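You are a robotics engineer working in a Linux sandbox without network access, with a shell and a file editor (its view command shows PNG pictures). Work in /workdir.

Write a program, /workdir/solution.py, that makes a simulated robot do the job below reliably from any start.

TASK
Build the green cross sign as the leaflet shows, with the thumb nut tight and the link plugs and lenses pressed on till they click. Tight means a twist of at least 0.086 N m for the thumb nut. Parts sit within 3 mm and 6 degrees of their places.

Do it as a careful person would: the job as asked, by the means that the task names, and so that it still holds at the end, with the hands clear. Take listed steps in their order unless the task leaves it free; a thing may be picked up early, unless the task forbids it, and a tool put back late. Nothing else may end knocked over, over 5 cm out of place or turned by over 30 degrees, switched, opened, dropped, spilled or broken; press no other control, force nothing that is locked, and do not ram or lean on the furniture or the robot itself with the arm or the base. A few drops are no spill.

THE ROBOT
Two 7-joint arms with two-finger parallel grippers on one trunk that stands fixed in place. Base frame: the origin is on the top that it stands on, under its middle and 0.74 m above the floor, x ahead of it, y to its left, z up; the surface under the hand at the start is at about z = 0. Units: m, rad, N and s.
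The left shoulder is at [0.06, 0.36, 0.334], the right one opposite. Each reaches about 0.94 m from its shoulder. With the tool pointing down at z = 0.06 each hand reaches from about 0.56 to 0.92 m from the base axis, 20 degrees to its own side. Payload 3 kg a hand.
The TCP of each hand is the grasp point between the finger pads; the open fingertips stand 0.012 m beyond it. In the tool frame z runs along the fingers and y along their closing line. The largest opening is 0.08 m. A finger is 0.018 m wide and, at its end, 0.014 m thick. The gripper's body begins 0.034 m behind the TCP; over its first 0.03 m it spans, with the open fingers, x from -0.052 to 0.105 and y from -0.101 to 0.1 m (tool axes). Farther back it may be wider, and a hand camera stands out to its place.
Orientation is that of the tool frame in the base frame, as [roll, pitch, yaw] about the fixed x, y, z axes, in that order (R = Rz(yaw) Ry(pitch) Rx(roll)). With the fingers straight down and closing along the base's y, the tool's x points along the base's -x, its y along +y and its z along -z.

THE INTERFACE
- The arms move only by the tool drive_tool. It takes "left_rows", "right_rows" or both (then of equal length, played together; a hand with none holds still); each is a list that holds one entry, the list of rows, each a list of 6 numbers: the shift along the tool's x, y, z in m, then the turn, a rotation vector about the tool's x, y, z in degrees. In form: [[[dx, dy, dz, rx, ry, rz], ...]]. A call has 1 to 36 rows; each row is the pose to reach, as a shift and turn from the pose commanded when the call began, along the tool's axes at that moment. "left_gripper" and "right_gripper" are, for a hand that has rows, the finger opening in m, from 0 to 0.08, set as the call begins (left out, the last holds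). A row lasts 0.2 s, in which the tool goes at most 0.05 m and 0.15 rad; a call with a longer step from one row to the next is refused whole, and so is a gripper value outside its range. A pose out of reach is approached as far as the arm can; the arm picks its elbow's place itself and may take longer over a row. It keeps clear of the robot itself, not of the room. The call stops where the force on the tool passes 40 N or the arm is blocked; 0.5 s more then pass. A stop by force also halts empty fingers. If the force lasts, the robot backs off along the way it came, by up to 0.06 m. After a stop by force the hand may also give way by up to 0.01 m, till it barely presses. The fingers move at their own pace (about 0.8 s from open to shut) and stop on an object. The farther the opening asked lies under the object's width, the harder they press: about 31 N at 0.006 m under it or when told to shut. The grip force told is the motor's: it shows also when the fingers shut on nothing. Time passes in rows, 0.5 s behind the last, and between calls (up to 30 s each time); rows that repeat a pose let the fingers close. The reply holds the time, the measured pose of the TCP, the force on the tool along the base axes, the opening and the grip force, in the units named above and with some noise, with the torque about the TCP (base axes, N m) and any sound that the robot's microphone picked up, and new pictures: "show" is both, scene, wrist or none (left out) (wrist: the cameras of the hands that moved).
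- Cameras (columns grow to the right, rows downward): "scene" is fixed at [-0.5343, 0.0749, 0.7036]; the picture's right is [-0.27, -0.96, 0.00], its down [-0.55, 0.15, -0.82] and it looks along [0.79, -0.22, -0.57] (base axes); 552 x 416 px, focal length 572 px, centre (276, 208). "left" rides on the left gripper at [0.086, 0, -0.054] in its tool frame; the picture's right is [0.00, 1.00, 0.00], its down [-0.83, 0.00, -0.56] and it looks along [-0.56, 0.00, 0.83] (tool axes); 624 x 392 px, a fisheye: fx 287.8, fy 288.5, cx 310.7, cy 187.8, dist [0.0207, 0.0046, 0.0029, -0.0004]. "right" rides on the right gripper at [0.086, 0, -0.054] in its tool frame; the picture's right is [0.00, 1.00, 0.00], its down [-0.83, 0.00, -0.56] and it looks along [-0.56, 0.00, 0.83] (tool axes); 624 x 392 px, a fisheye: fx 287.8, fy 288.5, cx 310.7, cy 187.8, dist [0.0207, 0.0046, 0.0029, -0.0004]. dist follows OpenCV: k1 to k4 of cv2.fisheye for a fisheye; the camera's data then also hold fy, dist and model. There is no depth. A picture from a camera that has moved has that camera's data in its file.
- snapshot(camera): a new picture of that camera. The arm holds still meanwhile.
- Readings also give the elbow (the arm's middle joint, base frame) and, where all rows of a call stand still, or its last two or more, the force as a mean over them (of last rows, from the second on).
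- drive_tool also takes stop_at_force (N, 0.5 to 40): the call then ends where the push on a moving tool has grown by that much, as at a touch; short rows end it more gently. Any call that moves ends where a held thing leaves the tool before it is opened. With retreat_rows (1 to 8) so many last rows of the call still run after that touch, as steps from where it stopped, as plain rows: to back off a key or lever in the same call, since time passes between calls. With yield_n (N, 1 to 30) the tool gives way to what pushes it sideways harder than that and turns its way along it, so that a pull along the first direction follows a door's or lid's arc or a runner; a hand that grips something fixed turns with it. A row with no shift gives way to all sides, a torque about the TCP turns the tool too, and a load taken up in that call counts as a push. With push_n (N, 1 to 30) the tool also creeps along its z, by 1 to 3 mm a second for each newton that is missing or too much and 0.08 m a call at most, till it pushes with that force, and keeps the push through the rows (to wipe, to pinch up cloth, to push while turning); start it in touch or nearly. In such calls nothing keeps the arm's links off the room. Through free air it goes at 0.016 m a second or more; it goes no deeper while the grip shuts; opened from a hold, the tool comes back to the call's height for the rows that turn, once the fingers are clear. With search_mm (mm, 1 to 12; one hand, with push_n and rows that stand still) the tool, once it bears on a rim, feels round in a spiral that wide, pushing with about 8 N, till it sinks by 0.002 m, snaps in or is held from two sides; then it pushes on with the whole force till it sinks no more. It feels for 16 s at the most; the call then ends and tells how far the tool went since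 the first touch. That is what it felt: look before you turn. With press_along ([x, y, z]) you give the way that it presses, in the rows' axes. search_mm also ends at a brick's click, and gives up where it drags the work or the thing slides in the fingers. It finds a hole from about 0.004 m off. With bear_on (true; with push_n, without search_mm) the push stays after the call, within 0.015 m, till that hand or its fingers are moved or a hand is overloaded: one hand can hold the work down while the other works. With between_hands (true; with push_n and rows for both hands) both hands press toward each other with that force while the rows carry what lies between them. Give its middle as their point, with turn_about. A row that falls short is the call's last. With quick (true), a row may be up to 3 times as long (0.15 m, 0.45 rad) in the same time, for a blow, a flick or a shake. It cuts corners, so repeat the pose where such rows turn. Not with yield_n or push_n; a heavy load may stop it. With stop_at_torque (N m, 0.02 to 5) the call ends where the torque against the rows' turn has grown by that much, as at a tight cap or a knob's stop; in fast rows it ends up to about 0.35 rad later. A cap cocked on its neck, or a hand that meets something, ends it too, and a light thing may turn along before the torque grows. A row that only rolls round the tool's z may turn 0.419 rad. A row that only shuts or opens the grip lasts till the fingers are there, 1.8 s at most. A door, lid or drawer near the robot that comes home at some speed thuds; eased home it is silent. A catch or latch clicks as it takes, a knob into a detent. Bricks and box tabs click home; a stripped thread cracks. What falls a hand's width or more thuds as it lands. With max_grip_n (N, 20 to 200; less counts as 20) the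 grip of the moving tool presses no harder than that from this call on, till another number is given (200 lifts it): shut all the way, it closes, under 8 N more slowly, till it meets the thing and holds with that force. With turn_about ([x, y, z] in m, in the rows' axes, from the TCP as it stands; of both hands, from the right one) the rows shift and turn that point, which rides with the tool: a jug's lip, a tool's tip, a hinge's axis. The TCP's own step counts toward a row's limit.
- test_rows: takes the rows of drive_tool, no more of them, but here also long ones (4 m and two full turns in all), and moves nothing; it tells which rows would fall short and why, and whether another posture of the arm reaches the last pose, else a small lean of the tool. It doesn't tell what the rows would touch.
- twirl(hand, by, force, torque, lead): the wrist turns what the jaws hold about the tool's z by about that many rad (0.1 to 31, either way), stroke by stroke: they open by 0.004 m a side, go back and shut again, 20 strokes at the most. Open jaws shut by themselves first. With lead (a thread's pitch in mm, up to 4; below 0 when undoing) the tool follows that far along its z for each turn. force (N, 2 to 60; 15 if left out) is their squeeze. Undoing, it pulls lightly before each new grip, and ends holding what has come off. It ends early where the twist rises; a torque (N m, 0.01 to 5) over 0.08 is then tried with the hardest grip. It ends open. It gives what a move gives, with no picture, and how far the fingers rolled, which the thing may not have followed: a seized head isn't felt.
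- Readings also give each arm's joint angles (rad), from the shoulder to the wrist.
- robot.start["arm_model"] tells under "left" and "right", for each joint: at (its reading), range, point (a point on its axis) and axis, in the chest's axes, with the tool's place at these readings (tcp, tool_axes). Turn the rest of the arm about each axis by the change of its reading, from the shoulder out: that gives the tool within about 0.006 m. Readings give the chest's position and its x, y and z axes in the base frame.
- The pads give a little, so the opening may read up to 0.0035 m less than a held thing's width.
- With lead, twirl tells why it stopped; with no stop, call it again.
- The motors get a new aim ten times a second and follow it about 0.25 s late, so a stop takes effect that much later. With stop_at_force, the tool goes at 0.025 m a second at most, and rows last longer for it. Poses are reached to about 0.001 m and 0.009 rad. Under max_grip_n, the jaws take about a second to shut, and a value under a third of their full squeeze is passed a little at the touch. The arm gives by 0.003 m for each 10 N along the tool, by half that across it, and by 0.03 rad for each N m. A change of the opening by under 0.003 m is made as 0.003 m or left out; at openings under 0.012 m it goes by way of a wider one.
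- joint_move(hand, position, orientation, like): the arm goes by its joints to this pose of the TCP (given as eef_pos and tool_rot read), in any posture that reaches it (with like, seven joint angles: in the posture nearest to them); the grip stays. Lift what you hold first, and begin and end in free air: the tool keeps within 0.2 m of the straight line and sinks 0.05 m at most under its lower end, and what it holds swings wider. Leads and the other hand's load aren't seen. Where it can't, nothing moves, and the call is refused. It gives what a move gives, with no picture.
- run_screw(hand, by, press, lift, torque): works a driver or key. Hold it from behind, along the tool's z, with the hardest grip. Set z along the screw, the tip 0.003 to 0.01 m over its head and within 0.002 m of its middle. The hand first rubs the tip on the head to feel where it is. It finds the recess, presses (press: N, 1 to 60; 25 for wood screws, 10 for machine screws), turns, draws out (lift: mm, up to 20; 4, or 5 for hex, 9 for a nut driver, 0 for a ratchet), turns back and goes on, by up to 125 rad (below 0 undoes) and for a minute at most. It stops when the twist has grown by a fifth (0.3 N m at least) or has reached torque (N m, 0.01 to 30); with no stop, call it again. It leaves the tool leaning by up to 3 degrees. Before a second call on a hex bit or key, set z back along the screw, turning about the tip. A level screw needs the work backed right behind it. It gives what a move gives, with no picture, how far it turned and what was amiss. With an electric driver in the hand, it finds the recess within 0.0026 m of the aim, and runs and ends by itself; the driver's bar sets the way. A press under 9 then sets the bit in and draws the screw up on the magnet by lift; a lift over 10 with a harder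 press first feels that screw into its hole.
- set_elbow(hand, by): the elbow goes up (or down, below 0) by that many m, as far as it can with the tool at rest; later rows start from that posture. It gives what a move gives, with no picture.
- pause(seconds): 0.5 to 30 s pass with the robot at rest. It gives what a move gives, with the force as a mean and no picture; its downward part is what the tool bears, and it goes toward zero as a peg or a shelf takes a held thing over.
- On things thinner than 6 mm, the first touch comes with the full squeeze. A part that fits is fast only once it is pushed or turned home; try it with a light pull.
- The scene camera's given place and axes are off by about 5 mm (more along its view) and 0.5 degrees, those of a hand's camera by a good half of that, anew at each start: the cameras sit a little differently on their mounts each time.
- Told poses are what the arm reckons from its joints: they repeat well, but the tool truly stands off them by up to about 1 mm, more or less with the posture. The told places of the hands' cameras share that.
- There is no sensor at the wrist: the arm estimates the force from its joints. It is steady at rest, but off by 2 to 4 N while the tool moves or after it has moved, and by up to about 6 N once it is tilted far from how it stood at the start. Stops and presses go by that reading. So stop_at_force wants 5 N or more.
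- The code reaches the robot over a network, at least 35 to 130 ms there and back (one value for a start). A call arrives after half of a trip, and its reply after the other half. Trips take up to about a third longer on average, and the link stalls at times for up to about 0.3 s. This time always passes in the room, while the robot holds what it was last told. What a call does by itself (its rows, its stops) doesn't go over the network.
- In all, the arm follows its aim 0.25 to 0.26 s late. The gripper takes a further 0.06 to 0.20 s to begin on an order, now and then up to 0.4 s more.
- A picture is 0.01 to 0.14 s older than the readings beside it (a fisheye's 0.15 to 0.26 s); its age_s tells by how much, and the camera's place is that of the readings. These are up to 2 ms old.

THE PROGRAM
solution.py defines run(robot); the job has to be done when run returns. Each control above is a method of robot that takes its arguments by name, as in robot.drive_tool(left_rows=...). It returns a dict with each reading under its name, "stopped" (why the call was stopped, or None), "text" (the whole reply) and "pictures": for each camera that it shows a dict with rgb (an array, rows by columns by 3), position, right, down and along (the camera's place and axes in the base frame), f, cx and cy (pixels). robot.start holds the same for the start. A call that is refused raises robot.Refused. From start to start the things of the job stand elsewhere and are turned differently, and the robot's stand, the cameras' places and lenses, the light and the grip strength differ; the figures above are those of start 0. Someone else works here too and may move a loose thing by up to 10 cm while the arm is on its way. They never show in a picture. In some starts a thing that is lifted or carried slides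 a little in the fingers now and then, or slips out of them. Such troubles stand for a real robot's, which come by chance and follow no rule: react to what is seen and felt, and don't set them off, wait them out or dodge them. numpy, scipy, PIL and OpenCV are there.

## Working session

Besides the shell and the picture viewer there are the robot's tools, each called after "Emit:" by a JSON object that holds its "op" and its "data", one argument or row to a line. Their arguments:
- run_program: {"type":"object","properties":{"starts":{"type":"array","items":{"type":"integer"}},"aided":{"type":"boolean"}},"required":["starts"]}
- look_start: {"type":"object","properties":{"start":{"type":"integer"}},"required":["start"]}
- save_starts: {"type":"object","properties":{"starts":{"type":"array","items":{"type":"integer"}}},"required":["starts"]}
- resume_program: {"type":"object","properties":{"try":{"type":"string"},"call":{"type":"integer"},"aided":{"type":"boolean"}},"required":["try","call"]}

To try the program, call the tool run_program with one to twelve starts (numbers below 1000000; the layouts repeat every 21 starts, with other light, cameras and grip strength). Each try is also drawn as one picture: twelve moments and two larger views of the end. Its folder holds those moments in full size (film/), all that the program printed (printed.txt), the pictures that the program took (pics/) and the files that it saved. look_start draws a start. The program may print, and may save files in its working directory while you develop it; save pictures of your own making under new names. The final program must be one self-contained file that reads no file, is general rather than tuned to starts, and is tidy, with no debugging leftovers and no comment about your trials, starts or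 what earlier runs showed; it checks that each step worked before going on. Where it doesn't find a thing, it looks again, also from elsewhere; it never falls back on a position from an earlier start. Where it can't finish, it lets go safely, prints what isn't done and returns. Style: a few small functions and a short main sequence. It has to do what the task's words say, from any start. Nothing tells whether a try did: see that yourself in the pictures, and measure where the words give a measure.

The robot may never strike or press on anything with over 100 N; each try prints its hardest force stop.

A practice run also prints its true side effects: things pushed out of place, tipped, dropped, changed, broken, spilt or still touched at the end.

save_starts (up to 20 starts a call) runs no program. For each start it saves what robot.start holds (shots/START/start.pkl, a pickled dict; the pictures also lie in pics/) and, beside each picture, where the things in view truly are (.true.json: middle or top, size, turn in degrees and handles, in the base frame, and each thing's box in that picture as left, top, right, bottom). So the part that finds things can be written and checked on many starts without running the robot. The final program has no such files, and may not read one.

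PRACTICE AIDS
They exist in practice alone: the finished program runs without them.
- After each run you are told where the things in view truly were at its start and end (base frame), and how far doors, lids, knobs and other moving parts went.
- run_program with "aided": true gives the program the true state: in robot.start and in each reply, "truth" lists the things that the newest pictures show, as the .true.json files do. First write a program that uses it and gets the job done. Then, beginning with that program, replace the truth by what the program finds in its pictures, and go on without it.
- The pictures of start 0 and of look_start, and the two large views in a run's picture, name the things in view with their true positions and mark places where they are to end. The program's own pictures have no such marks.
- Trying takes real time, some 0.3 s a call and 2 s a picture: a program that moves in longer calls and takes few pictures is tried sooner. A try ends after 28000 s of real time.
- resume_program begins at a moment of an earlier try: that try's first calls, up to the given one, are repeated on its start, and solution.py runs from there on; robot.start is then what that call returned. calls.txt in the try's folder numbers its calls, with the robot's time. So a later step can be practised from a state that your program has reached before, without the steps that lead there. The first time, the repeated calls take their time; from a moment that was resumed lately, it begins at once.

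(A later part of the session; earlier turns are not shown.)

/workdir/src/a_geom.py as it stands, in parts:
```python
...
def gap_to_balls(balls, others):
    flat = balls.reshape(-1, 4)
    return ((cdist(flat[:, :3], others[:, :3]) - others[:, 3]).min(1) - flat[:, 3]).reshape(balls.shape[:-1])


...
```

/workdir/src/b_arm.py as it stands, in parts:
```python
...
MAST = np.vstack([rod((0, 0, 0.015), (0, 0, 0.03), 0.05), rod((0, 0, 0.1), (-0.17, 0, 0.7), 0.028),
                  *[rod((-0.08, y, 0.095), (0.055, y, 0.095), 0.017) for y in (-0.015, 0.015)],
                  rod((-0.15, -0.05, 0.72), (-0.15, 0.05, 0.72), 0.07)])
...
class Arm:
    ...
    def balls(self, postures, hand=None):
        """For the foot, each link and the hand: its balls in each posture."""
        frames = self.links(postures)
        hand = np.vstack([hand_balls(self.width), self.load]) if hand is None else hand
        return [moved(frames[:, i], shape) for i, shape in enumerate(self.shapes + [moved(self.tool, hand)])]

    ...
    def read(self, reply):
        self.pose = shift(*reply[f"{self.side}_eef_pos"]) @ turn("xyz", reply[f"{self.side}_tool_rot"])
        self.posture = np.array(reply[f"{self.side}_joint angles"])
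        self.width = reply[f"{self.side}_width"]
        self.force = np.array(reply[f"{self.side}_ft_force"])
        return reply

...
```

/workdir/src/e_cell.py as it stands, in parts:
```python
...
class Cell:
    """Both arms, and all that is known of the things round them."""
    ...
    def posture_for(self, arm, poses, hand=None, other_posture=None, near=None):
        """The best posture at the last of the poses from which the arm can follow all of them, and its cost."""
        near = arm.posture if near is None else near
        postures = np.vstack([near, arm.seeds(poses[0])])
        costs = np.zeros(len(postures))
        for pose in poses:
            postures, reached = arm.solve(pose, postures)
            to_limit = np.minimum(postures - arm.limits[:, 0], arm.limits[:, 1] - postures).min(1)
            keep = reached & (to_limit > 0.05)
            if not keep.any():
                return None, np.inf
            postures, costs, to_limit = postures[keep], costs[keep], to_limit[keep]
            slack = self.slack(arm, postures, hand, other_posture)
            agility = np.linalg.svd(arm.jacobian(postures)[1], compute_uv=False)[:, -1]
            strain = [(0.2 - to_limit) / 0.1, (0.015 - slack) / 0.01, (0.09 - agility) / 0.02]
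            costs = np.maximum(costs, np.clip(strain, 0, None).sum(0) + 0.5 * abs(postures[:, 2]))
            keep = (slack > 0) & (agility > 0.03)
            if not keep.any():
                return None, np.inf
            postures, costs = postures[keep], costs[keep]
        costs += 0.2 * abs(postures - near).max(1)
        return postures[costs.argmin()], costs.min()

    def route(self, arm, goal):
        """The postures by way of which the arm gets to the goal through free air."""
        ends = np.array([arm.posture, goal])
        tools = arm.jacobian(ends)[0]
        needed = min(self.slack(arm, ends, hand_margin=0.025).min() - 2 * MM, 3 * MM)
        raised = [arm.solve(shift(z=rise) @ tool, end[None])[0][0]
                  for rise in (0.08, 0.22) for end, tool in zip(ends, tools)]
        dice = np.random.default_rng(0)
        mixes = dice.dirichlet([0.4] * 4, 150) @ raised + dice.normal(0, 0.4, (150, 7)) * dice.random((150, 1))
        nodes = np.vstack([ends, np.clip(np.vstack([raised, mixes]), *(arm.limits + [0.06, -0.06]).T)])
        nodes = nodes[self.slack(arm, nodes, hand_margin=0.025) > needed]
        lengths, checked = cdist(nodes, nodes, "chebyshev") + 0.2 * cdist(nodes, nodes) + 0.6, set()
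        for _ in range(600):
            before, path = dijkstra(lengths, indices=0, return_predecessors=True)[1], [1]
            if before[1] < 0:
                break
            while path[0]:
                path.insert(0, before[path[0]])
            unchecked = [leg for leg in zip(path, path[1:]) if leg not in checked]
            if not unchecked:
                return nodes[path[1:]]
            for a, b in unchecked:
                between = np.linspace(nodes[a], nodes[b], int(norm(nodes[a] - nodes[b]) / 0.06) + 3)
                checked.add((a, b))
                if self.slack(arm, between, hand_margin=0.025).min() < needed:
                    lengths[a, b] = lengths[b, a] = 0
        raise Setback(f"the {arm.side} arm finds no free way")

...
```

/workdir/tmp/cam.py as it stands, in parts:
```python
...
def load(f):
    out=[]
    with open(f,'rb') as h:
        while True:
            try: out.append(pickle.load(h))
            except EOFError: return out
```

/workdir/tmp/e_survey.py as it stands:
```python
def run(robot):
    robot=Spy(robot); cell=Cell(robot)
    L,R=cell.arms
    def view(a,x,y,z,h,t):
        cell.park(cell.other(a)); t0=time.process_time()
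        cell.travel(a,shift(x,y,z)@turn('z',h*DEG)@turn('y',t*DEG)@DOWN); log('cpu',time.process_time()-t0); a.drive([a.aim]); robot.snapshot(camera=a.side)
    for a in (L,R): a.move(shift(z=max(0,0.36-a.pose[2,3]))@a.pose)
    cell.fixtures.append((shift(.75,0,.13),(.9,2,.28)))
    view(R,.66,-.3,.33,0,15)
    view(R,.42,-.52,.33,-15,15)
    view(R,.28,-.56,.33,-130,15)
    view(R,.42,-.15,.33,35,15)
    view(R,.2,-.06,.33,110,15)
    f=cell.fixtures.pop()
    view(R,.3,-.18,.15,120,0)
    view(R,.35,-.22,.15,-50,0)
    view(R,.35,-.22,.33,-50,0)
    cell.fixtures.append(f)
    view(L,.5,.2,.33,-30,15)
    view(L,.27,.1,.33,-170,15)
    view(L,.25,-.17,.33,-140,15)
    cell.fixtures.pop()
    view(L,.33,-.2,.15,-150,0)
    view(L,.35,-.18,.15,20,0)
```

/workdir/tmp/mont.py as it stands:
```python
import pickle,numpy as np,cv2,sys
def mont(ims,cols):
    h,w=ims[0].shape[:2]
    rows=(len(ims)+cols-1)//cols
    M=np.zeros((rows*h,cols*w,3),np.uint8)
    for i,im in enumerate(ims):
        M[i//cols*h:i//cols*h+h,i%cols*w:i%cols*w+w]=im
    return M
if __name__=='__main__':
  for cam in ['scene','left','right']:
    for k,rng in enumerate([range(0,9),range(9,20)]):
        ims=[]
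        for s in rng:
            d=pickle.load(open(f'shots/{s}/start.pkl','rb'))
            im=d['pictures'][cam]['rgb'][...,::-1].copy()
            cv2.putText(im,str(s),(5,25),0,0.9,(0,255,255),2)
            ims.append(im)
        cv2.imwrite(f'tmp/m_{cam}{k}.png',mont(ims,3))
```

View /workdir/tmp/a.png

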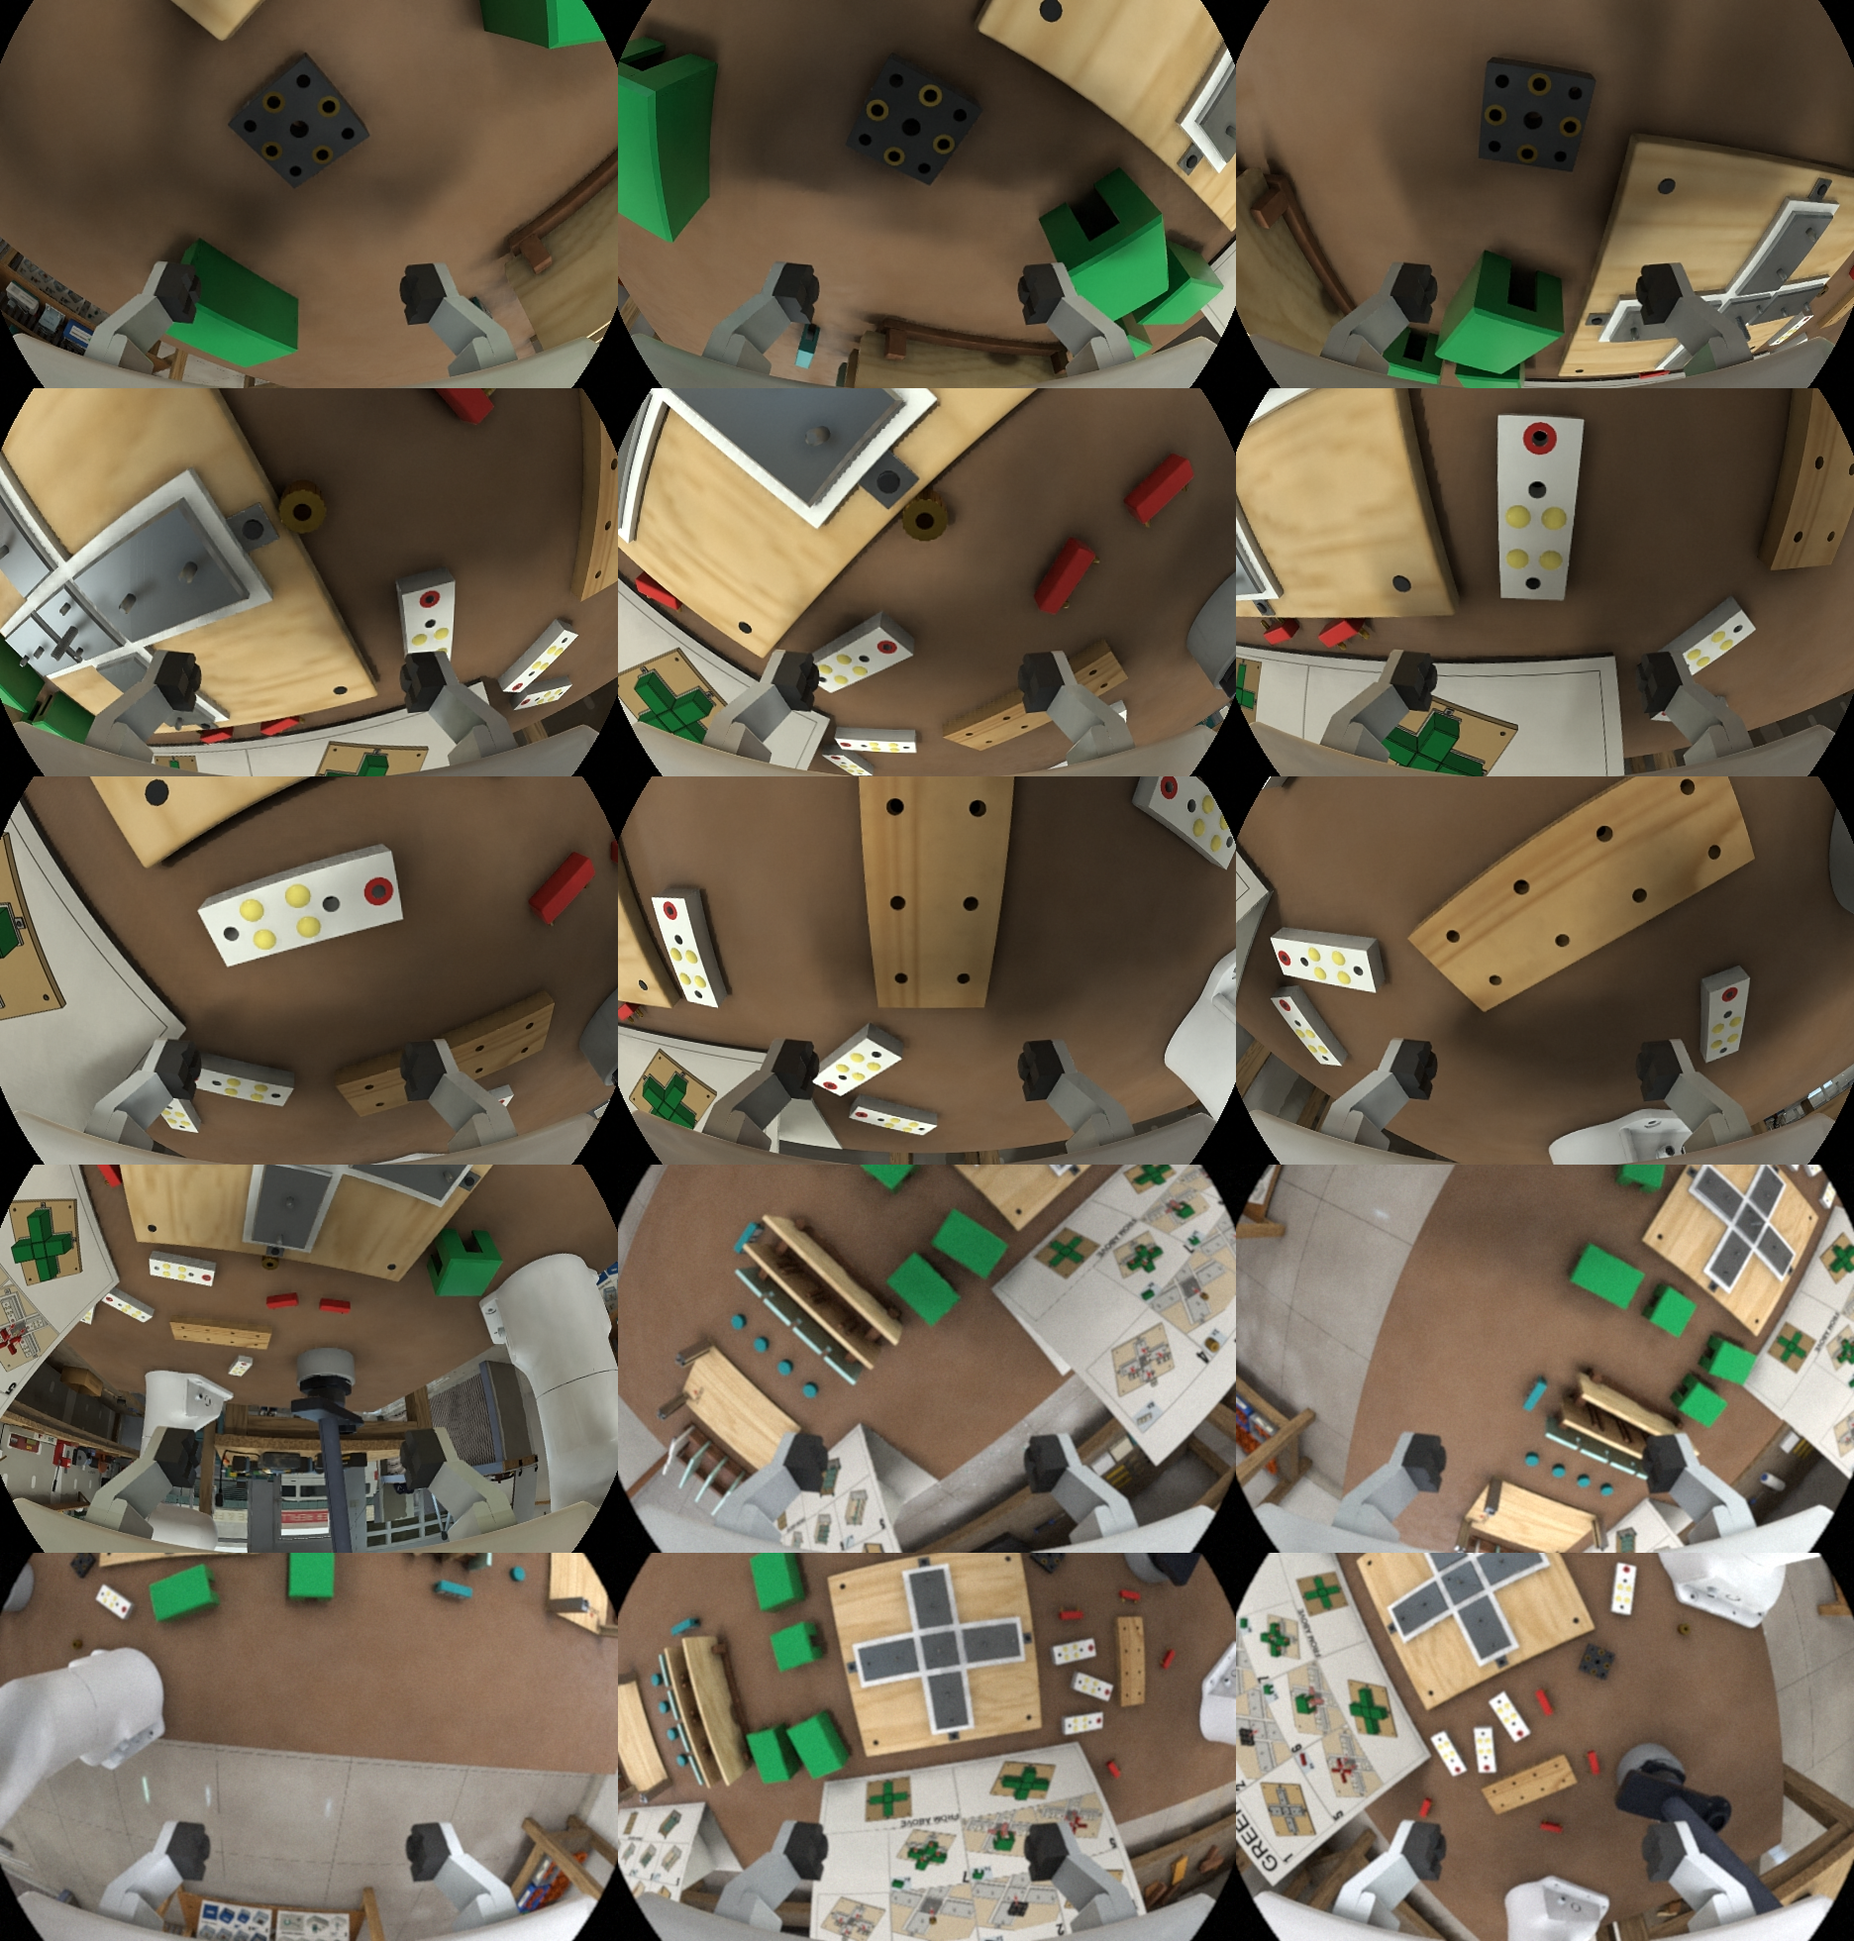

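```bash
cd /workdir && cat > tmp/t.py <<'E'
exec(open('src/a_geom.py').read()+open('src/b_arm.py').read()+open('src/e_cell.py').read())
import pickle
class R: start=pickle.load(open('shots/5/start.pkl','rb'))
c=Cell(R); a=c.right
for q in ([1.646, -0.87, -1.291, 2.937, -1.14, 0.942, -0.692],[1.553, -0.771, -1.14, 2.93, -1.012, 0.887, -0.735],[1.529, -0.78, -1.066, 2.906, -0.963, 0.935, -0.723]):
    L=a.balls(np.array([q]))
    print({(i,j):round(gap_to_balls(L[j],L[i][0]).min()*1000) for i in range(4) for j in range(5,8)}, [round(gap_to_balls(L[j],MAST).min()*1000) for j in range(3,8)])
E
python3 tmp/t.py; cut -c1-250 runs/006_start7/printed.txt | head -40
```

```text
{(0, 5): 184, (0, 6): 206, (0, 7): 137, (1, 5): 70, (1, 6): 136, (1, 7): 106, (2, 5): 128, (2, 6): 253, (2, 7): 216, (3, 5): 119, (3, 6): 340, (3, 7): 363} [452, 474, 358, 286, 249]
{(0, 5): 194, (0, 6): 217, (0, 7): 147, (1, 5): 77, (1, 6): 147, (1, 7): 113, (2, 5): 128, (2, 6): 256, (2, 7): 217, (3, 5): 118, (3, 6): 340, (3, 7): 364} [417, 450, 357, 299, 258]
{(0, 5): 208, (0, 6): 229, (0, 7): 156, (1, 5): 88, (1, 6): 155, (1, 7): 117, (2, 5): 131, (2, 6): 262, (2, 7): 218, (3, 5): 118, (3, 6): 345, (3, 7): 364} [413, 440, 359, 310, 266]
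move left [0.5  0.   0.38] [0.4996, -0.0007, 0.3799] None  [0.602, 0.031, 0.087, 1.904, -0.003, 1.204, 0.689]
want [-0.041 -0.692 -0.061  2.532 -0.04   1.301 -0.078] [ True]
jm left [0.4, 0.4, 0.4] [0.4007, 0.3997, 0.4] [-3.142, -0.004, -3.138] [-0.04, -0.688, -0.061, 2.527, -0.04, 1.304, -0.073] None  2.7 1.7
want [ 1.21  -0.272  0.015  2.756  0.007  0.657 -0.352] [ True]
jm right [0.19, 0.0, 0.2] [0.19, -0.0002, 0.1996] [-3.142, 0.004, -1.574] [1.175, -0.272, 0.054, 2.758, 0.024, 0.653, -0.361] None  3.3 2.1
move right [0.19 0.   0.04] [0.1901, -0.0009, 0.0408] None  [1.162, 0.264, 0.042, 2.745, -0.072, 0.136, -0.302]
   test [0.0, 0, 0.04] ow 1 (row 1: the arm would meet the robot's body; short by 0.135 m and 0.0 rad; no clear posture reaches the last pose from here)
move right [0.19 0.   0.2 ] [0.19, 0.0008, 0.1993] None  [1.182, -0.267, 0.049, 2.752, 0.012, 0.656, -0.349]
want [ 1.21  -0.272  0.015  2.756  0.007  0.657 -0.352] [ True]
jm right [0.19, 0.0, 0.2] [0.1901, 0.0003, 0.2002] [3.138, -0.002, -1.574] [1.185, -0.271, 0.042, 2.752, 0.023, 0.661, -0.361] None  0.8 0.5
move right [0.19 0.   0.18] [0.1897, 0.0003, 0.1798] None  [1.18, -0.216, 0.051, 2.77, 0.012, 0.588, -0.356]
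   test [0.0, 0, 0.18] ow 1 (row 1: the arm would meet the robot's body; short by 0.093 m and 0.0 rad; no clear posture reaches the last pose from here)
move right [0.19 0.   0.2 ] [0.1901, -0.0008, 0.1997] None  [1.178, -0.274, 0.051, 2.759, 0.017, 0.654, -0.361]
want [ 1.324 -0.273 -0.107  2.756 -0.047  0.658 -1.883] [ True]
jm right [0.19, 0.0, 0.2] [0.1897, -0.0003, 0.2] [3.14, 0.0, -0.002] [1.321, -0.272, -0.103, 2.754, -0.045, 0.661, -1.881] None  2.8 2.0
move right [0.19 0.   0.04] [0.1901, 0.0002, 0.0402] None  [1.283, 0.267, -0.04, 2.744, 0.079, 0.131, -1.976]
   test [0.0, 0, 0.04] ow 1 (row 1: the arm would meet the robot's body; short by 0.086 m and 0.0 rad; no clear posture reaches the last pose from here)
move right [0.19 0.   0.2 ] [0.1898, 0.0004, 0.1998] None  [1.281, -0.272, -0.059, 2.758, -0.028, 0.653, -1.895]
want [ 1.324 -0.273 -0.107  2.756 -0.047  0.658 -1.883] [ True]
jm right [0.19, 0.0, 0.2] [0.1897, 0.0006, 0.1998] [-3.14, -0.002, 0.0] [1.281, -0.271, -0.059, 2.756, -0.026, 0.654, -1.897] None  0.8 0.6
move right [0.19 0.   0.18] [0.1898, -0.0009, 0.1802] None  [1.279, -0.222, -0.061, 2.772, -0.024, 0.588, -1.899]
   test [0.0, 0, 0.18] ow 1 (row 1: the arm would meet the robot's body; short by 0.043 m and 0.0 rad; no clear posture reaches the last pose from here)
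move right [0.19 0.   0.2 ] [0.1908, -0.0001, 0.1997] None  [1.276, -0.271, -0.058, 2.754, -0.026, 0.658, -1.899]
want [ 1.155 -0.272  0.074  2.756  0.032  0.658  1.2  ] [ True]
jm right [0.19, 0.0, 0.2] [0.1903, 0.0001, 0.1999] [3.14, -0.002, 3.138] [1.141, -0.272, 0.087, 2.756, 0.042, 0.656, 1.196] None  4.9 3.1
move right [0.19 0.   0.04] [0.1901, -0.0011, 0.0398] None  [1.201, 0.267, 0.01, 2.745, -0.058, 0.129, 1.264]
   test [0.0, 0, 0.04] ow 1 (row 1: the arm would meet the robot's body; short by 0.131 m and 0.0 rad; no clear posture reaches the last pose from here)
move right [0.19 0.   0.2 ] [0.1899, 0.0007, 0.2004] None  [1.169, -0.271, 0.058, 2.752, 0.031, 0.661, 1.204]
want [ 1.155 -0.272  0.074  2.756  0.032  0.658  1.2  ] [ True]
jm right [0.19, 0.0, 0.2] [0.1897, -0.0001, 0.2004] [-3.141, -0.003, 3.138] [1.169, -0.272, 0.058, 2.754, 0.031, 0.661, 1.204] None  0.9 0.5
move right [0.19 0.   0.18] [0.1905, 0.0001, 0.1795] None  [1.162, -0.215, 0.066, 2.766, 0.017, 0.592, 1.208]
   test [0.0, 0, 0.18] ow 1 (row 1: the arm would meet the robot's body; short by 0.097 m and 0.0 rad; no clear posture reaches the last pose from here)
move right [0.19 0.   0.2 ] [0.1899, -0.0009, 0.2004] None  [1.164, -0.279, 0.065, 2.763, 0.033, 0.649, 1.192]
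want [ 1.604  0.08  -0.965  2.89   0.31   0.216  0.338] [ True]
jm right [0.35, -0.18, 0.08] [0.3501, -0.1807, 0.08] [3.138, -0.002, -3.138] [1.52, 0.07, -0.892, 2.892, 0.283, 0.213, 0.349] None  2.4 1.8
want [-0.52   0.083  0.986  2.889 -0.328  0.217  0.785] [ True]
jm right [0.35, -0.18, 0.08] [0.3501, -0.1804, 0.08] [-3.14, -0.007, 3.14] [-0.452, 0.075, 0.932, 2.889, -0.265, 0.222, 0.74] None  4.1 2.7
want [ 5.470e-01  4.000e-02  8.000e-03  2.899e+00 -1.000e-03  2.030e-01
  5.560e-01] [ True]
jm right [0.35, -0.18, 0.08] [0.3499, -0.18, 0.08] [-3.138, 0.0, -3.141] [0.489, 0.04, 0.063, 2.897, -0.023, 0.206, 0.574] None  2.4 1.8
```

```bash
cd /workdir && sed -i 's/keep = reached & (to_limit > 0.05)/keep = reached \& (to_limit > (0.115 if pose is poses[0] else 0.05))/; s/arm.limits + \[0.06, -0.06\]/arm.limits + [0.12, -0.12]/' src/e_cell.py && sed -i 's/view(R,.3,-.18,.15,120,0)/view(R,.35,-.14,.15,120,0)/; s/view(R,.35,-.22,.15,-50,0)/view(R,.38,-.2,.15,-50,0)/; s/    view(R,.35,-.22,.33,-50,0)/    R.move(shift(z=.2)@R.aim)/' tmp/e_survey.py && cat src/a_geom.py src/b_arm.py src/e_cell.py src/dev.py tmp/e_survey.py > solution.py && python3 -c "
import sys,cv2,pickle; sys.path.insert(0,'tmp')
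import numpy as np
for s in range(20):
    d=pickle.load(open(f'shots/{s}/start.pkl','rb'))
    print(s,[np.median(d['pictures'][c]['rgb'][380:390,120:200].reshape(-1,3),0).astype(int).tolist() for c in ('left','right')],[round(float(np.median(abs(cv2.Laplacian(d['pictures'][c]['rgb'][380:390,120:200,1],cv2.CV_32F)))),1) for c in ('left','right')])
"
```

```text
0 [[152, 149, 147], [171, 173, 169]] [2.0, 6.0]
1 [[148, 142, 134], [148, 133, 114]] [6.0, 6.0]
2 [[182, 199, 201], [137, 143, 149]] [4.0, 4.0]
3 [[150, 136, 124], [183, 172, 166]] [3.0, 5.0]
4 [[176, 166, 157], [139, 136, 134]] [4.0, 2.0]
5 [[196, 193, 189], [175, 176, 172]] [3.0, 6.0]
6 [[143, 137, 133], [168, 153, 147]] [2.0, 3.0]
7 [[133, 122, 108], [103, 103, 94]] [3.0, 3.0]
8 [[173, 163, 148], [159, 147, 134]] [6.0, 4.0]
9 [[142, 142, 138], [144, 139, 131]] [3.0, 3.0]
10 [[130, 124, 116], [95, 95, 91]] [5.0, 6.0]
11 [[144, 131, 116], [137, 132, 121]] [6.0, 5.0]
12 [[151, 142, 133], [125, 108, 100]] [4.0, 3.0]
13 [[151, 144, 130], [122, 112, 98]] [3.0, 6.0]
14 [[157, 154, 145], [123, 110, 95]] [4.0, 6.0]
15 [[163, 156, 145], [136, 134, 132]] [3.0, 4.0]
16 [[160, 153, 142], [155, 143, 131]] [7.0, 4.0]
17 [[147, 140, 127], [128, 116, 104]] [5.0, 5.0]
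18 [[135, 130, 115], [120, 107, 92]] [6.0, 6.0]
19 [[150, 145, 143], [162, 164, 167]] [3.0, 2.0]
```

Emit:
{"op": "run_program", "data": {
  "starts": [1,2,10,12,15,16,18],
  "aided": true
}}

```text
start 1: the program crashed; ended at 39 s after 29 calls; force stops 0; side effects: none; picture: runs/011_start1/film.png
truly, at the start (base frame, m): driver block middle [0.325, 0.191, 0.006], turned 29.0 degrees; light module middle [0.212, -0.037, 0.006], turned -33.0 degrees; light module middle [0.262, 0.007, 0.006], turned 138.0 degrees; light module middle [0.294, 0.075, 0.006], turned -13.0 degrees; light module middle [0.111, 0.17, 0.006], turned 53.0 degrees; thumb nut middle [0.36, 0.03, 0.007], turned -100.0 degrees; square lens middle [0.373, -0.433, 0.021], turned 155.0 degrees; link plug middle [0.099, 0.095, 0.006], turned 42.0 degrees; long lens middle [0.436, -0.489, 0.021], turned -138.0 degrees; link plug middle [0.168, 0.071, 0.014], turned -47.0 degrees; long lens middle [0.485, -0.318, 0.021], turned -69.0 degrees; link plug middle [0.084, -0.038, 0.006], turned 48.0 degrees; long lens middle [0.585, -0.233, 0.021], turned 44.0 degrees; link plug middle [0.099, -0.154, 0.006], turned 118.0 degrees; long lens middle [0.61, -0.328, 0.021], turned 48.0 degrees; sign leaflet middle [0.541, 0.039, 0.133], turned -45.0 degrees
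truly, at the end (base frame, m): driver block middle [0.325, 0.191, 0.006], turned 29.0 degrees; light module middle [0.212, -0.037, 0.006], turned -33.0 degrees; light module middle [0.262, 0.007, 0.006], turned 138.0 degrees; light module middle [0.294, 0.075, 0.006], turned -13.0 degrees; light module middle [0.111, 0.17, 0.006], turned 53.0 degrees; thumb nut middle [0.36, 0.03, 0.007], turned -100.0 degrees; square lens middle [0.373, -0.433, 0.021], turned 155.0 degrees; link plug middle [0.099, 0.095, 0.006], turned 42.0 degrees; long lens middle [0.436, -0.489, 0.021], turned -138.0 degrees; link plug middle [0.168, 0.071, 0.014], turned -47.0 degrees; long lens middle [0.485, -0.318, 0.021], turned -69.0 degrees; link plug middle [0.084, -0.038, 0.006], turned 48.0 degrees; long lens middle [0.585, -0.233, 0.021], turned 44.0 degrees; link plug middle [0.099, -0.154, 0.006], turned 118.0 degrees; long lens middle [0.61, -0.328, 0.021], turned 48.0 degrees; sign leaflet middle [0.541, 0.039, 0.133], turned -45.0 degrees
Traceback (most recent call last):
  File "solution.py", line 386, in run
    view(L,.27,.1,.33,-170,15)
    ~~~~^^^^^^^^^^^^^^^^^^^^^^
  File "solution.py", line 372, in view
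    cell.travel(a,shift(x,y,z)@turn('z',h*DEG)@turn('y',t*DEG)@DOWN); log('cpu',time.process_time()-t0); a.drive([a.aim]); robot.snapshot(camera=a.side)
    ~~~~~~~~~~~^^^^^^^^^^^^^^^^^^^^^^^^^^^^^^^^^^^^^^^^^^^^^^^^^^^^^
  File "solution.py", line 329, in travel
    raise Setback(f"the {arm.side} arm cannot reach {pose[:3, 3].round(2)}")
<run_path>.Setback: the left arm cannot reach [0.27 0.1  0.33]

start 2: the program crashed; ended at 41 s after 29 calls; force stops 0; side effects: none; picture: runs/011_start2/film.png
truly, at the start (base frame, m): driver block middle [0.058, -0.177, 0.006], turned -152.0 degrees; light module middle [0.154, -0.079, 0.006], turned 47.0 degrees; light module middle [0.199, -0.272, 0.006], turned 79.0 degrees; light module middle [0.28, 0.04, 0.006], turned -43.0 degrees; light module middle [0.333, 0.054, 0.006], turned -52.0 degrees; square lens middle [0.364, -0.509, 0.021], turned 47.0 degrees; link plug middle [0.132, -0.158, 0.006], turned 12.0 degrees; long lens middle [0.255, -0.359, 0.021], turned -166.0 degrees; link plug middle [0.18, -0.003, 0.006], turned 37.0 degrees; long lens middle [0.49, -0.399, 0.021], turned 12.0 degrees; link plug middle [0.297, 0.169, 0.006], turned -64.0 degrees; long lens middle [0.587, -0.31, 0.021], turned 59.0 degrees; link plug middle [0.239, -0.012, 0.006], turned -80.0 degrees; long lens middle [0.728, -0.235, 0.021], turned 11.0 degrees; label clip middle [0.543, -0.567, 0.014], turned -45.0 degrees; sign leaflet middle [0.541, 0.032, 0.133], turned -45.0 degrees
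truly, at the end (base frame, m): driver block middle [0.058, -0.177, 0.006], turned -152.0 degrees; light module middle [0.154, -0.079, 0.006], turned 47.0 degrees; light module middle [0.199, -0.272, 0.006], turned 79.0 degrees; light module middle [0.28, 0.04, 0.006], turned -43.0 degrees; light module middle [0.333, 0.054, 0.006], turned -52.0 degrees; thumb nut middle [0.236, -0.08, 0.007], turned -51.0 degrees; square lens middle [0.364, -0.509, 0.021], turned 47.0 degrees; link plug middle [0.132, -0.158, 0.006], turned 12.0 degrees; long lens middle [0.255, -0.359, 0.021], turned -166.0 degrees; link plug middle [0.18, -0.003, 0.006], turned 37.0 degrees; long lens middle [0.49, -0.399, 0.021], turned 12.0 degrees; link plug middle [0.297, 0.169, 0.006], turned -64.0 degrees; long lens middle [0.587, -0.31, 0.021], turned 59.0 degrees; link plug middle [0.239, -0.012, 0.006], turned -80.0 degrees; long lens middle [0.728, -0.235, 0.021], turned 11.0 degrees; sign leaflet middle [0.541, 0.032, 0.133], turned -45.0 degrees
Traceback (most recent call last):
  File "solution.py", line 386, in run
    view(L,.27,.1,.33,-170,15)
    ~~~~^^^^^^^^^^^^^^^^^^^^^^
  File "solution.py", line 372, in view
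    cell.travel(a,shift(x,y,z)@turn('z',h*DEG)@turn('y',t*DEG)@DOWN); log('cpu',time.process_time()-t0); a.drive([a.aim]); robot.snapshot(camera=a.side)
    ~~~~~~~~~~~^^^^^^^^^^^^^^^^^^^^^^^^^^^^^^^^^^^^^^^^^^^^^^^^^^^^^
  File "solution.py", line 329, in travel
    raise Setback(f"the {arm.side} arm cannot reach {pose[:3, 3].round(2)}")
<run_path>.Setback: the left arm cannot reach [0.27 0.1  0.33]

start 10: the program crashed; ended at 38 s after 29 calls; force stops 0; side effects: none; picture: runs/011_start10/film.png
truly, at the start (base frame, m): driver block middle [0.1, -0.116, 0.006], turned 52.0 degrees; light module middle [0.176, -0.026, 0.006], turned -54.0 degrees; light module middle [0.279, 0.052, 0.006], turned -73.0 degrees; light module middle [0.249, -0.015, 0.006], turned -45.0 degrees; light module middle [0.136, -0.164, 0.006], turned 49.0 degrees; thumb nut middle [0.145, -0.293, 0.007], turned -169.0 degrees; square lens middle [0.437, -0.337, 0.021], turned 41.0 degrees; link plug middle [0.224, 0.206, 0.006], turned -2.0 degrees; long lens middle [0.284, -0.383, 0.021], turned -53.0 degrees; link plug middle [0.404, 0.205, 0.006], turned -11.0 degrees; long lens middle [0.526, -0.378, 0.021], turned 30.0 degrees; link plug middle [0.164, -0.092, 0.006], turned 138.0 degrees; long lens middle [0.532, -0.252, 0.021], turned 47.0 degrees; link plug middle [0.157, 0.211, 0.006], turned 47.0 degrees; long lens middle [0.611, -0.298, 0.021], turned 57.0 degrees; sign leaflet middle [0.569, 0.002, 0.133], turned -43.0 degrees
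truly, at the end (base frame, m): driver block middle [0.1, -0.116, 0.006], turned 52.0 degrees; light module middle [0.176, -0.026, 0.006], turned -54.0 degrees; light module middle [0.279, 0.052, 0.006], turned -73.0 degrees; light module middle [0.249, -0.015, 0.006], turned -45.0 degrees; light module middle [0.136, -0.164, 0.006], turned 49.0 degrees; thumb nut middle [0.145, -0.293, 0.007], turned -169.0 degrees; square lens middle [0.437, -0.337, 0.021], turned 41.0 degrees; link plug middle [0.224, 0.206, 0.006], turned -2.0 degrees; long lens middle [0.284, -0.383, 0.021], turned -53.0 degrees; link plug middle [0.404, 0.205, 0.006], turned -11.0 degrees; long lens middle [0.526, -0.378, 0.021], turned 30.0 degrees; link plug middle [0.164, -0.092, 0.006], turned 138.0 degrees; long lens middle [0.532, -0.252, 0.021], turned 47.0 degrees; link plug middle [0.157, 0.211, 0.006], turned 47.0 degrees; long lens middle [0.611, -0.298, 0.021], turned 57.0 degrees; sign leaflet middle [0.569, 0.002, 0.133], turned -43.0 degrees
Traceback (most recent call last):
  File "solution.py", line 386, in run
    view(L,.27,.1,.33,-170,15)
    ~~~~^^^^^^^^^^^^^^^^^^^^^^
  File "solution.py", line 372, in view
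    cell.travel(a,shift(x,y,z)@turn('z',h*DEG)@turn('y',t*DEG)@DOWN); log('cpu',time.process_time()-t0); a.drive([a.aim]); robot.snapshot(camera=a.side)
    ~~~~~~~~~~~^^^^^^^^^^^^^^^^^^^^^^^^^^^^^^^^^^^^^^^^^^^^^^^^^^^^^
  File "solution.py", line 329, in travel
    raise Setback(f"the {arm.side} arm cannot reach {pose[:3, 3].round(2)}")
<run_path>.Setback: the left arm cannot reach [0.27 0.1  0.33]

start 12: the program crashed; ended at 42 s after 29 calls; force stops 0; side effects: none; picture: runs/011_start12/film.png
truly, at the start (base frame, m): driver block middle [0.054, -0.092, 0.006], turned 137.0 degrees; light module middle [0.154, -0.078, 0.006], turned -65.0 degrees; light module middle [0.273, 0.216, 0.006], turned -136.0 degrees; light module middle [0.222, -0.016, 0.006], turned 146.0 degrees; light module middle [0.328, 0.062, 0.006], turned -50.0 degrees; thumb nut middle [0.388, 0.202, 0.007], turned 123.0 degrees; square lens middle [0.529, -0.346, 0.021], turned 96.0 degrees; link plug middle [0.158, 0.203, 0.006], turned 88.0 degrees; long lens middle [0.256, -0.347, 0.021], turned -61.0 degrees; link plug middle [0.063, 0.099, 0.006], turned -116.0 degrees; long lens middle [0.429, -0.399, 0.021], turned 118.0 degrees; link plug middle [0.089, 0.198, 0.006], turned 142.0 degrees; long lens middle [0.561, -0.216, 0.021], turned 36.0 degrees; link plug middle [0.272, 0.025, 0.006], turned -140.0 degrees; long lens middle [0.708, -0.256, 0.021], turned -105.0 degrees; sign leaflet middle [0.551, 0.021, 0.133], turned -45.0 degrees
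truly, at the end (base frame, m): driver block middle [0.054, -0.092, 0.006], turned 137.0 degrees; light module middle [0.154, -0.078, 0.006], turned -65.0 degrees; light module middle [0.273, 0.216, 0.006], turned -136.0 degrees; light module middle [0.222, -0.016, 0.006], turned 146.0 degrees; light module middle [0.328, 0.062, 0.006], turned -50.0 degrees; thumb nut middle [0.388, 0.202, 0.007], turned 123.0 degrees; square lens middle [0.529, -0.346, 0.021], turned 96.0 degrees; link plug middle [0.158, 0.203, 0.006], turned 88.0 degrees; long lens middle [0.256, -0.347, 0.021], turned -61.0 degrees; link plug middle [0.063, 0.099, 0.006], turned -116.0 degrees; long lens middle [0.429, -0.399, 0.021], turned 118.0 degrees; link plug middle [0.089, 0.198, 0.006], turned 142.0 degrees; long lens middle [0.561, -0.216, 0.021], turned 36.0 degrees; link plug middle [0.272, 0.025, 0.006], turned -140.0 degrees; long lens middle [0.708, -0.256, 0.021], turned -105.0 degrees; sign leaflet middle [0.551, 0.021, 0.133], turned -45.0 degrees
Traceback (most recent call last):
  File "solution.py", line 386, in run
    view(L,.27,.1,.33,-170,15)
    ~~~~^^^^^^^^^^^^^^^^^^^^^^
  File "solution.py", line 372, in view
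    cell.travel(a,shift(x,y,z)@turn('z',h*DEG)@turn('y',t*DEG)@DOWN); log('cpu',time.process_time()-t0); a.drive([a.aim]); robot.snapshot(camera=a.side)
    ~~~~~~~~~~~^^^^^^^^^^^^^^^^^^^^^^^^^^^^^^^^^^^^^^^^^^^^^^^^^^^^^
  File "solution.py", line 329, in travel
    raise Setback(f"the {arm.side} arm cannot reach {pose[:3, 3].round(2)}")
<run_path>.Setback: the left arm cannot reach [0.27 0.1  0.33]

start 15: the program crashed; ended at 40 s after 29 calls; force stops 0; side effects: none; picture: runs/011_start15/film.png
truly, at the start (base frame, m): driver block middle [0.078, -0.202, 0.006], turned -98.0 degrees; light module middle [0.31, 0.071, 0.006], turned -24.0 degrees; light module middle [0.179, -0.28, 0.006], turned 36.0 degrees; light module middle [0.227, -0.013, 0.006], turned -56.0 degrees; light module middle [0.279, 0.168, 0.006], turned -50.0 degrees; thumb nut middle [0.236, 0.147, 0.007], turned -67.0 degrees; square lens middle [0.445, -0.457, 0.021], turned -120.0 degrees; link plug middle [0.148, -0.037, 0.006], turned -105.0 degrees; long lens middle [0.285, -0.338, 0.021], turned 141.0 degrees; link plug middle [0.359, 0.185, 0.006], turned -171.0 degrees; long lens middle [0.54, -0.362, 0.021], turned 36.0 degrees; link plug middle [0.208, -0.081, 0.006], turned 1.0 degrees; long lens middle [0.588, -0.243, 0.021], turned 38.0 degrees; link plug middle [0.207, 0.115, 0.014], turned -44.0 degrees; long lens middle [0.735, -0.224, 0.021], turned -47.0 degrees; sign leaflet middle [0.551, 0.021, 0.133], turned -45.0 degrees
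truly, at the end (base frame, m): driver block middle [0.078, -0.202, 0.006], turned -98.0 degrees; light module middle [0.31, 0.071, 0.006], turned -24.0 degrees; light module middle [0.179, -0.28, 0.006], turned 36.0 degrees; light module middle [0.227, -0.013, 0.006], turned -56.0 degrees; light module middle [0.279, 0.168, 0.006], turned -50.0 degrees; thumb nut middle [0.236, 0.147, 0.007], turned -67.0 degrees; square lens middle [0.445, -0.457, 0.021], turned -120.0 degrees; link plug middle [0.148, -0.037, 0.006], turned -105.0 degrees; long lens middle [0.285, -0.338, 0.021], turned 141.0 degrees; link plug middle [0.359, 0.185, 0.006], turned -171.0 degrees; long lens middle [0.54, -0.362, 0.021], turned 36.0 degrees; link plug middle [0.208, -0.081, 0.006], turned 1.0 degrees; long lens middle [0.588, -0.243, 0.021], turned 38.0 degrees; link plug middle [0.207, 0.115, 0.014], turned -44.0 degrees; long lens middle [0.735, -0.224, 0.021], turned -47.0 degrees; sign leaflet middle [0.551, 0.021, 0.133], turned -45.0 degrees
Traceback (most recent call last):
  File "solution.py", line 386, in run
    view(L,.27,.1,.33,-170,15)
    ~~~~^^^^^^^^^^^^^^^^^^^^^^
  File "solution.py", line 372, in view
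    cell.travel(a,shift(x,y,z)@turn('z',h*DEG)@turn('y',t*DEG)@DOWN); log('cpu',time.process_time()-t0); a.drive([a.aim]); robot.snapshot(camera=a.side)
    ~~~~~~~~~~~^^^^^^^^^^^^^^^^^^^^^^^^^^^^^^^^^^^^^^^^^^^^^^^^^^^^^
  File "solution.py", line 329, in travel
    raise Setback(f"the {arm.side} arm cannot reach {pose[:3, 3].round(2)}")
<run_path>.Setback: the left arm cannot reach [0.27 0.1  0.33]

start 16: the program crashed; ended at 37 s after 29 calls; force stops 0; side effects: none; picture: runs/011_start16/film.png
truly, at the start (base frame, m): driver block middle [0.118, -0.243, 0.006], turned -167.0 degrees; light module middle [0.146, 0.169, 0.006], turned 83.0 degrees; light module middle [0.279, 0.002, 0.006], turned 41.0 degrees; light module middle [0.028, -0.094, 0.006], turned -47.0 degrees; light module middle [0.293, 0.153, 0.006], turned -58.0 degrees; thumb nut middle [0.158, -0.194, 0.007], turned 168.0 degrees; square lens middle [0.454, -0.334, 0.021], turned 131.0 degrees; link plug middle [0.137, -0.094, 0.006], turned -128.0 degrees; long lens middle [0.211, -0.344, 0.021], turned 111.0 degrees; link plug middle [0.088, -0.04, 0.006], turned -28.0 degrees; long lens middle [0.39, -0.427, 0.021], turned -160.0 degrees; link plug middle [0.03, 0.104, 0.006], turned 4.0 degrees; long lens middle [0.553, -0.296, 0.021], turned 65.0 degrees; link plug middle [0.203, -0.082, 0.006], turned 127.0 degrees; long lens middle [0.698, -0.257, 0.021], turned 112.0 degrees; label clip middle [0.543, -0.567, 0.014], turned -45.0 degrees
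truly, at the end (base frame, m): driver block middle [0.118, -0.243, 0.006], turned -167.0 degrees; light module middle [0.146, 0.169, 0.006], turned 83.0 degrees; light module middle [0.279, 0.002, 0.006], turned 41.0 degrees; light module middle [0.028, -0.094, 0.006], turned -47.0 degrees; light module middle [0.293, 0.153, 0.006], turned -58.0 degrees; thumb nut middle [0.158, -0.194, 0.007], turned 168.0 degrees; square lens middle [0.454, -0.334, 0.021], turned 131.0 degrees; link plug middle [0.137, -0.094, 0.006], turned -128.0 degrees; long lens middle [0.211, -0.344, 0.021], turned 111.0 degrees; link plug middle [0.088, -0.04, 0.006], turned -28.0 degrees; long lens middle [0.39, -0.427, 0.021], turned -160.0 degrees; link plug middle [0.03, 0.104, 0.006], turned 4.0 degrees; long lens middle [0.553, -0.296, 0.021], turned 65.0 degrees; link plug middle [0.203, -0.082, 0.006], turned 127.0 degrees; long lens middle [0.698, -0.257, 0.021], turned 112.0 degrees; sign leaflet middle [0.551, 0.021, 0.133], turned -45.0 degrees
Traceback (most recent call last):
  File "solution.py", line 386, in run
    view(L,.27,.1,.33,-170,15)
    ~~~~^^^^^^^^^^^^^^^^^^^^^^
  File "solution.py", line 372, in view
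    cell.travel(a,shift(x,y,z)@turn('z',h*DEG)@turn('y',t*DEG)@DOWN); log('cpu',time.process_time()-t0); a.drive([a.aim]); robot.snapshot(camera=a.side)
    ~~~~~~~~~~~^^^^^^^^^^^^^^^^^^^^^^^^^^^^^^^^^^^^^^^^^^^^^^^^^^^^^
  File "solution.py", line 329, in travel
    raise Setback(f"the {arm.side} arm cannot reach {pose[:3, 3].round(2)}")
<run_path>.Setback: the left arm cannot reach [0.27 0.1  0.33]

start 18: the program crashed; ended at 39 s after 29 calls; force stops 0; side effects: none; picture: runs/011_start18/film.png
truly, at the start (base frame, m): driver block middle [0.189, -0.044, 0.006], turned 96.0 degrees; light module middle [0.068, -0.135, 0.006], turned -44.0 degrees; light module middle [0.387, -0.045, 0.006], turned -160.0 degrees; light module middle [0.52, 0.022, 0.006], turned -166.0 degrees; light module middle [0.47, -0.065, 0.006], turned -90.0 degrees; thumb nut middle [0.301, -0.131, 0.007], turned -84.0 degrees; square lens middle [0.335, -0.53, 0.021], turned -86.0 degrees; link plug middle [0.396, -0.117, 0.006], turned 67.0 degrees; long lens middle [0.24, -0.483, 0.021], turned -1.0 degrees; link plug middle [0.127, -0.238, 0.006], turned -23.0 degrees; long lens middle [0.136, -0.507, 0.021], turned 123.0 degrees; link plug middle [0.411, 0.117, 0.006], turned -8.0 degrees; long lens middle [0.431, -0.449, 0.021], turned 14.0 degrees; link plug middle [0.287, -0.037, 0.006], turned -79.0 degrees; long lens middle [0.427, -0.547, 0.021], turned 180.0 degrees; side panel middle [0.336, -0.626, 0.046], turned -180.0 degrees
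truly, at the end (base frame, m): driver block middle [0.189, -0.044, 0.006], turned 96.0 degrees; light module middle [0.068, -0.135, 0.006], turned -44.0 degrees; light module middle [0.387, -0.045, 0.006], turned -160.0 degrees; light module middle [0.52, 0.022, 0.006], turned -166.0 degrees; light module middle [0.47, -0.065, 0.006], turned -90.0 degrees; thumb nut middle [0.301, -0.131, 0.007], turned -84.0 degrees; square lens middle [0.335, -0.53, 0.021], turned -86.0 degrees; link plug middle [0.396, -0.117, 0.006], turned 67.0 degrees; long lens middle [0.24, -0.483, 0.021], turned -1.0 degrees; link plug middle [0.127, -0.238, 0.006], turned -23.0 degrees; long lens middle [0.136, -0.507, 0.021], turned 123.0 degrees; link plug middle [0.411, 0.117, 0.006], turned -8.0 degrees; long lens middle [0.431, -0.449, 0.021], turned 14.0 degrees; link plug middle [0.287, -0.037, 0.006], turned -79.0 degrees; long lens middle [0.427, -0.547, 0.021], turned 180.0 degrees; plug block middle [0.381, 0.035, 0.006], turned -90.0 degrees
Traceback (most recent call last):
  File "solution.py", line 386, in run
    view(L,.27,.1,.33,-170,15)
    ~~~~^^^^^^^^^^^^^^^^^^^^^^
  File "solution.py", line 372, in view
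    cell.travel(a,shift(x,y,z)@turn('z',h*DEG)@turn('y',t*DEG)@DOWN); log('cpu',time.process_time()-t0); a.drive([a.aim]); robot.snapshot(camera=a.side)
    ~~~~~~~~~~~^^^^^^^^^^^^^^^^^^^^^^^^^^^^^^^^^^^^^^^^^^^^^^^^^^^^^
  File "solution.py", line 329, in travel
    raise Setback(f"the {arm.side} arm cannot reach {pose[:3, 3].round(2)}")
<run_path>.Setback: the left arm cannot reach [0.27 0.1  0.33]
```

```bash
cd /workdir && cat > tmp/t.py <<'E'
from cam import *
ims=[]
for s in (10,12,16,18):
    D=load(f'runs/011_start{s}/pics.pkl')
    ims+=[D[i]['pic']['rgb'][...,::-1] for i in (3,4,6)]
cv2.imwrite('tmp/a.png',mont(ims,3))
E
PYTHONPATH=tmp python3 tmp/t.py
```

```text
Traceback (most recent call last):
  File "/workdir/tmp/t.py", line 1, in <module>
    from cam import *
  File "/workdir/tmp/cam.py", line 1, in <module>
    import numpy as np,cv2,pickle,sys
ModuleNotFoundError: No module named 'cv2'
```

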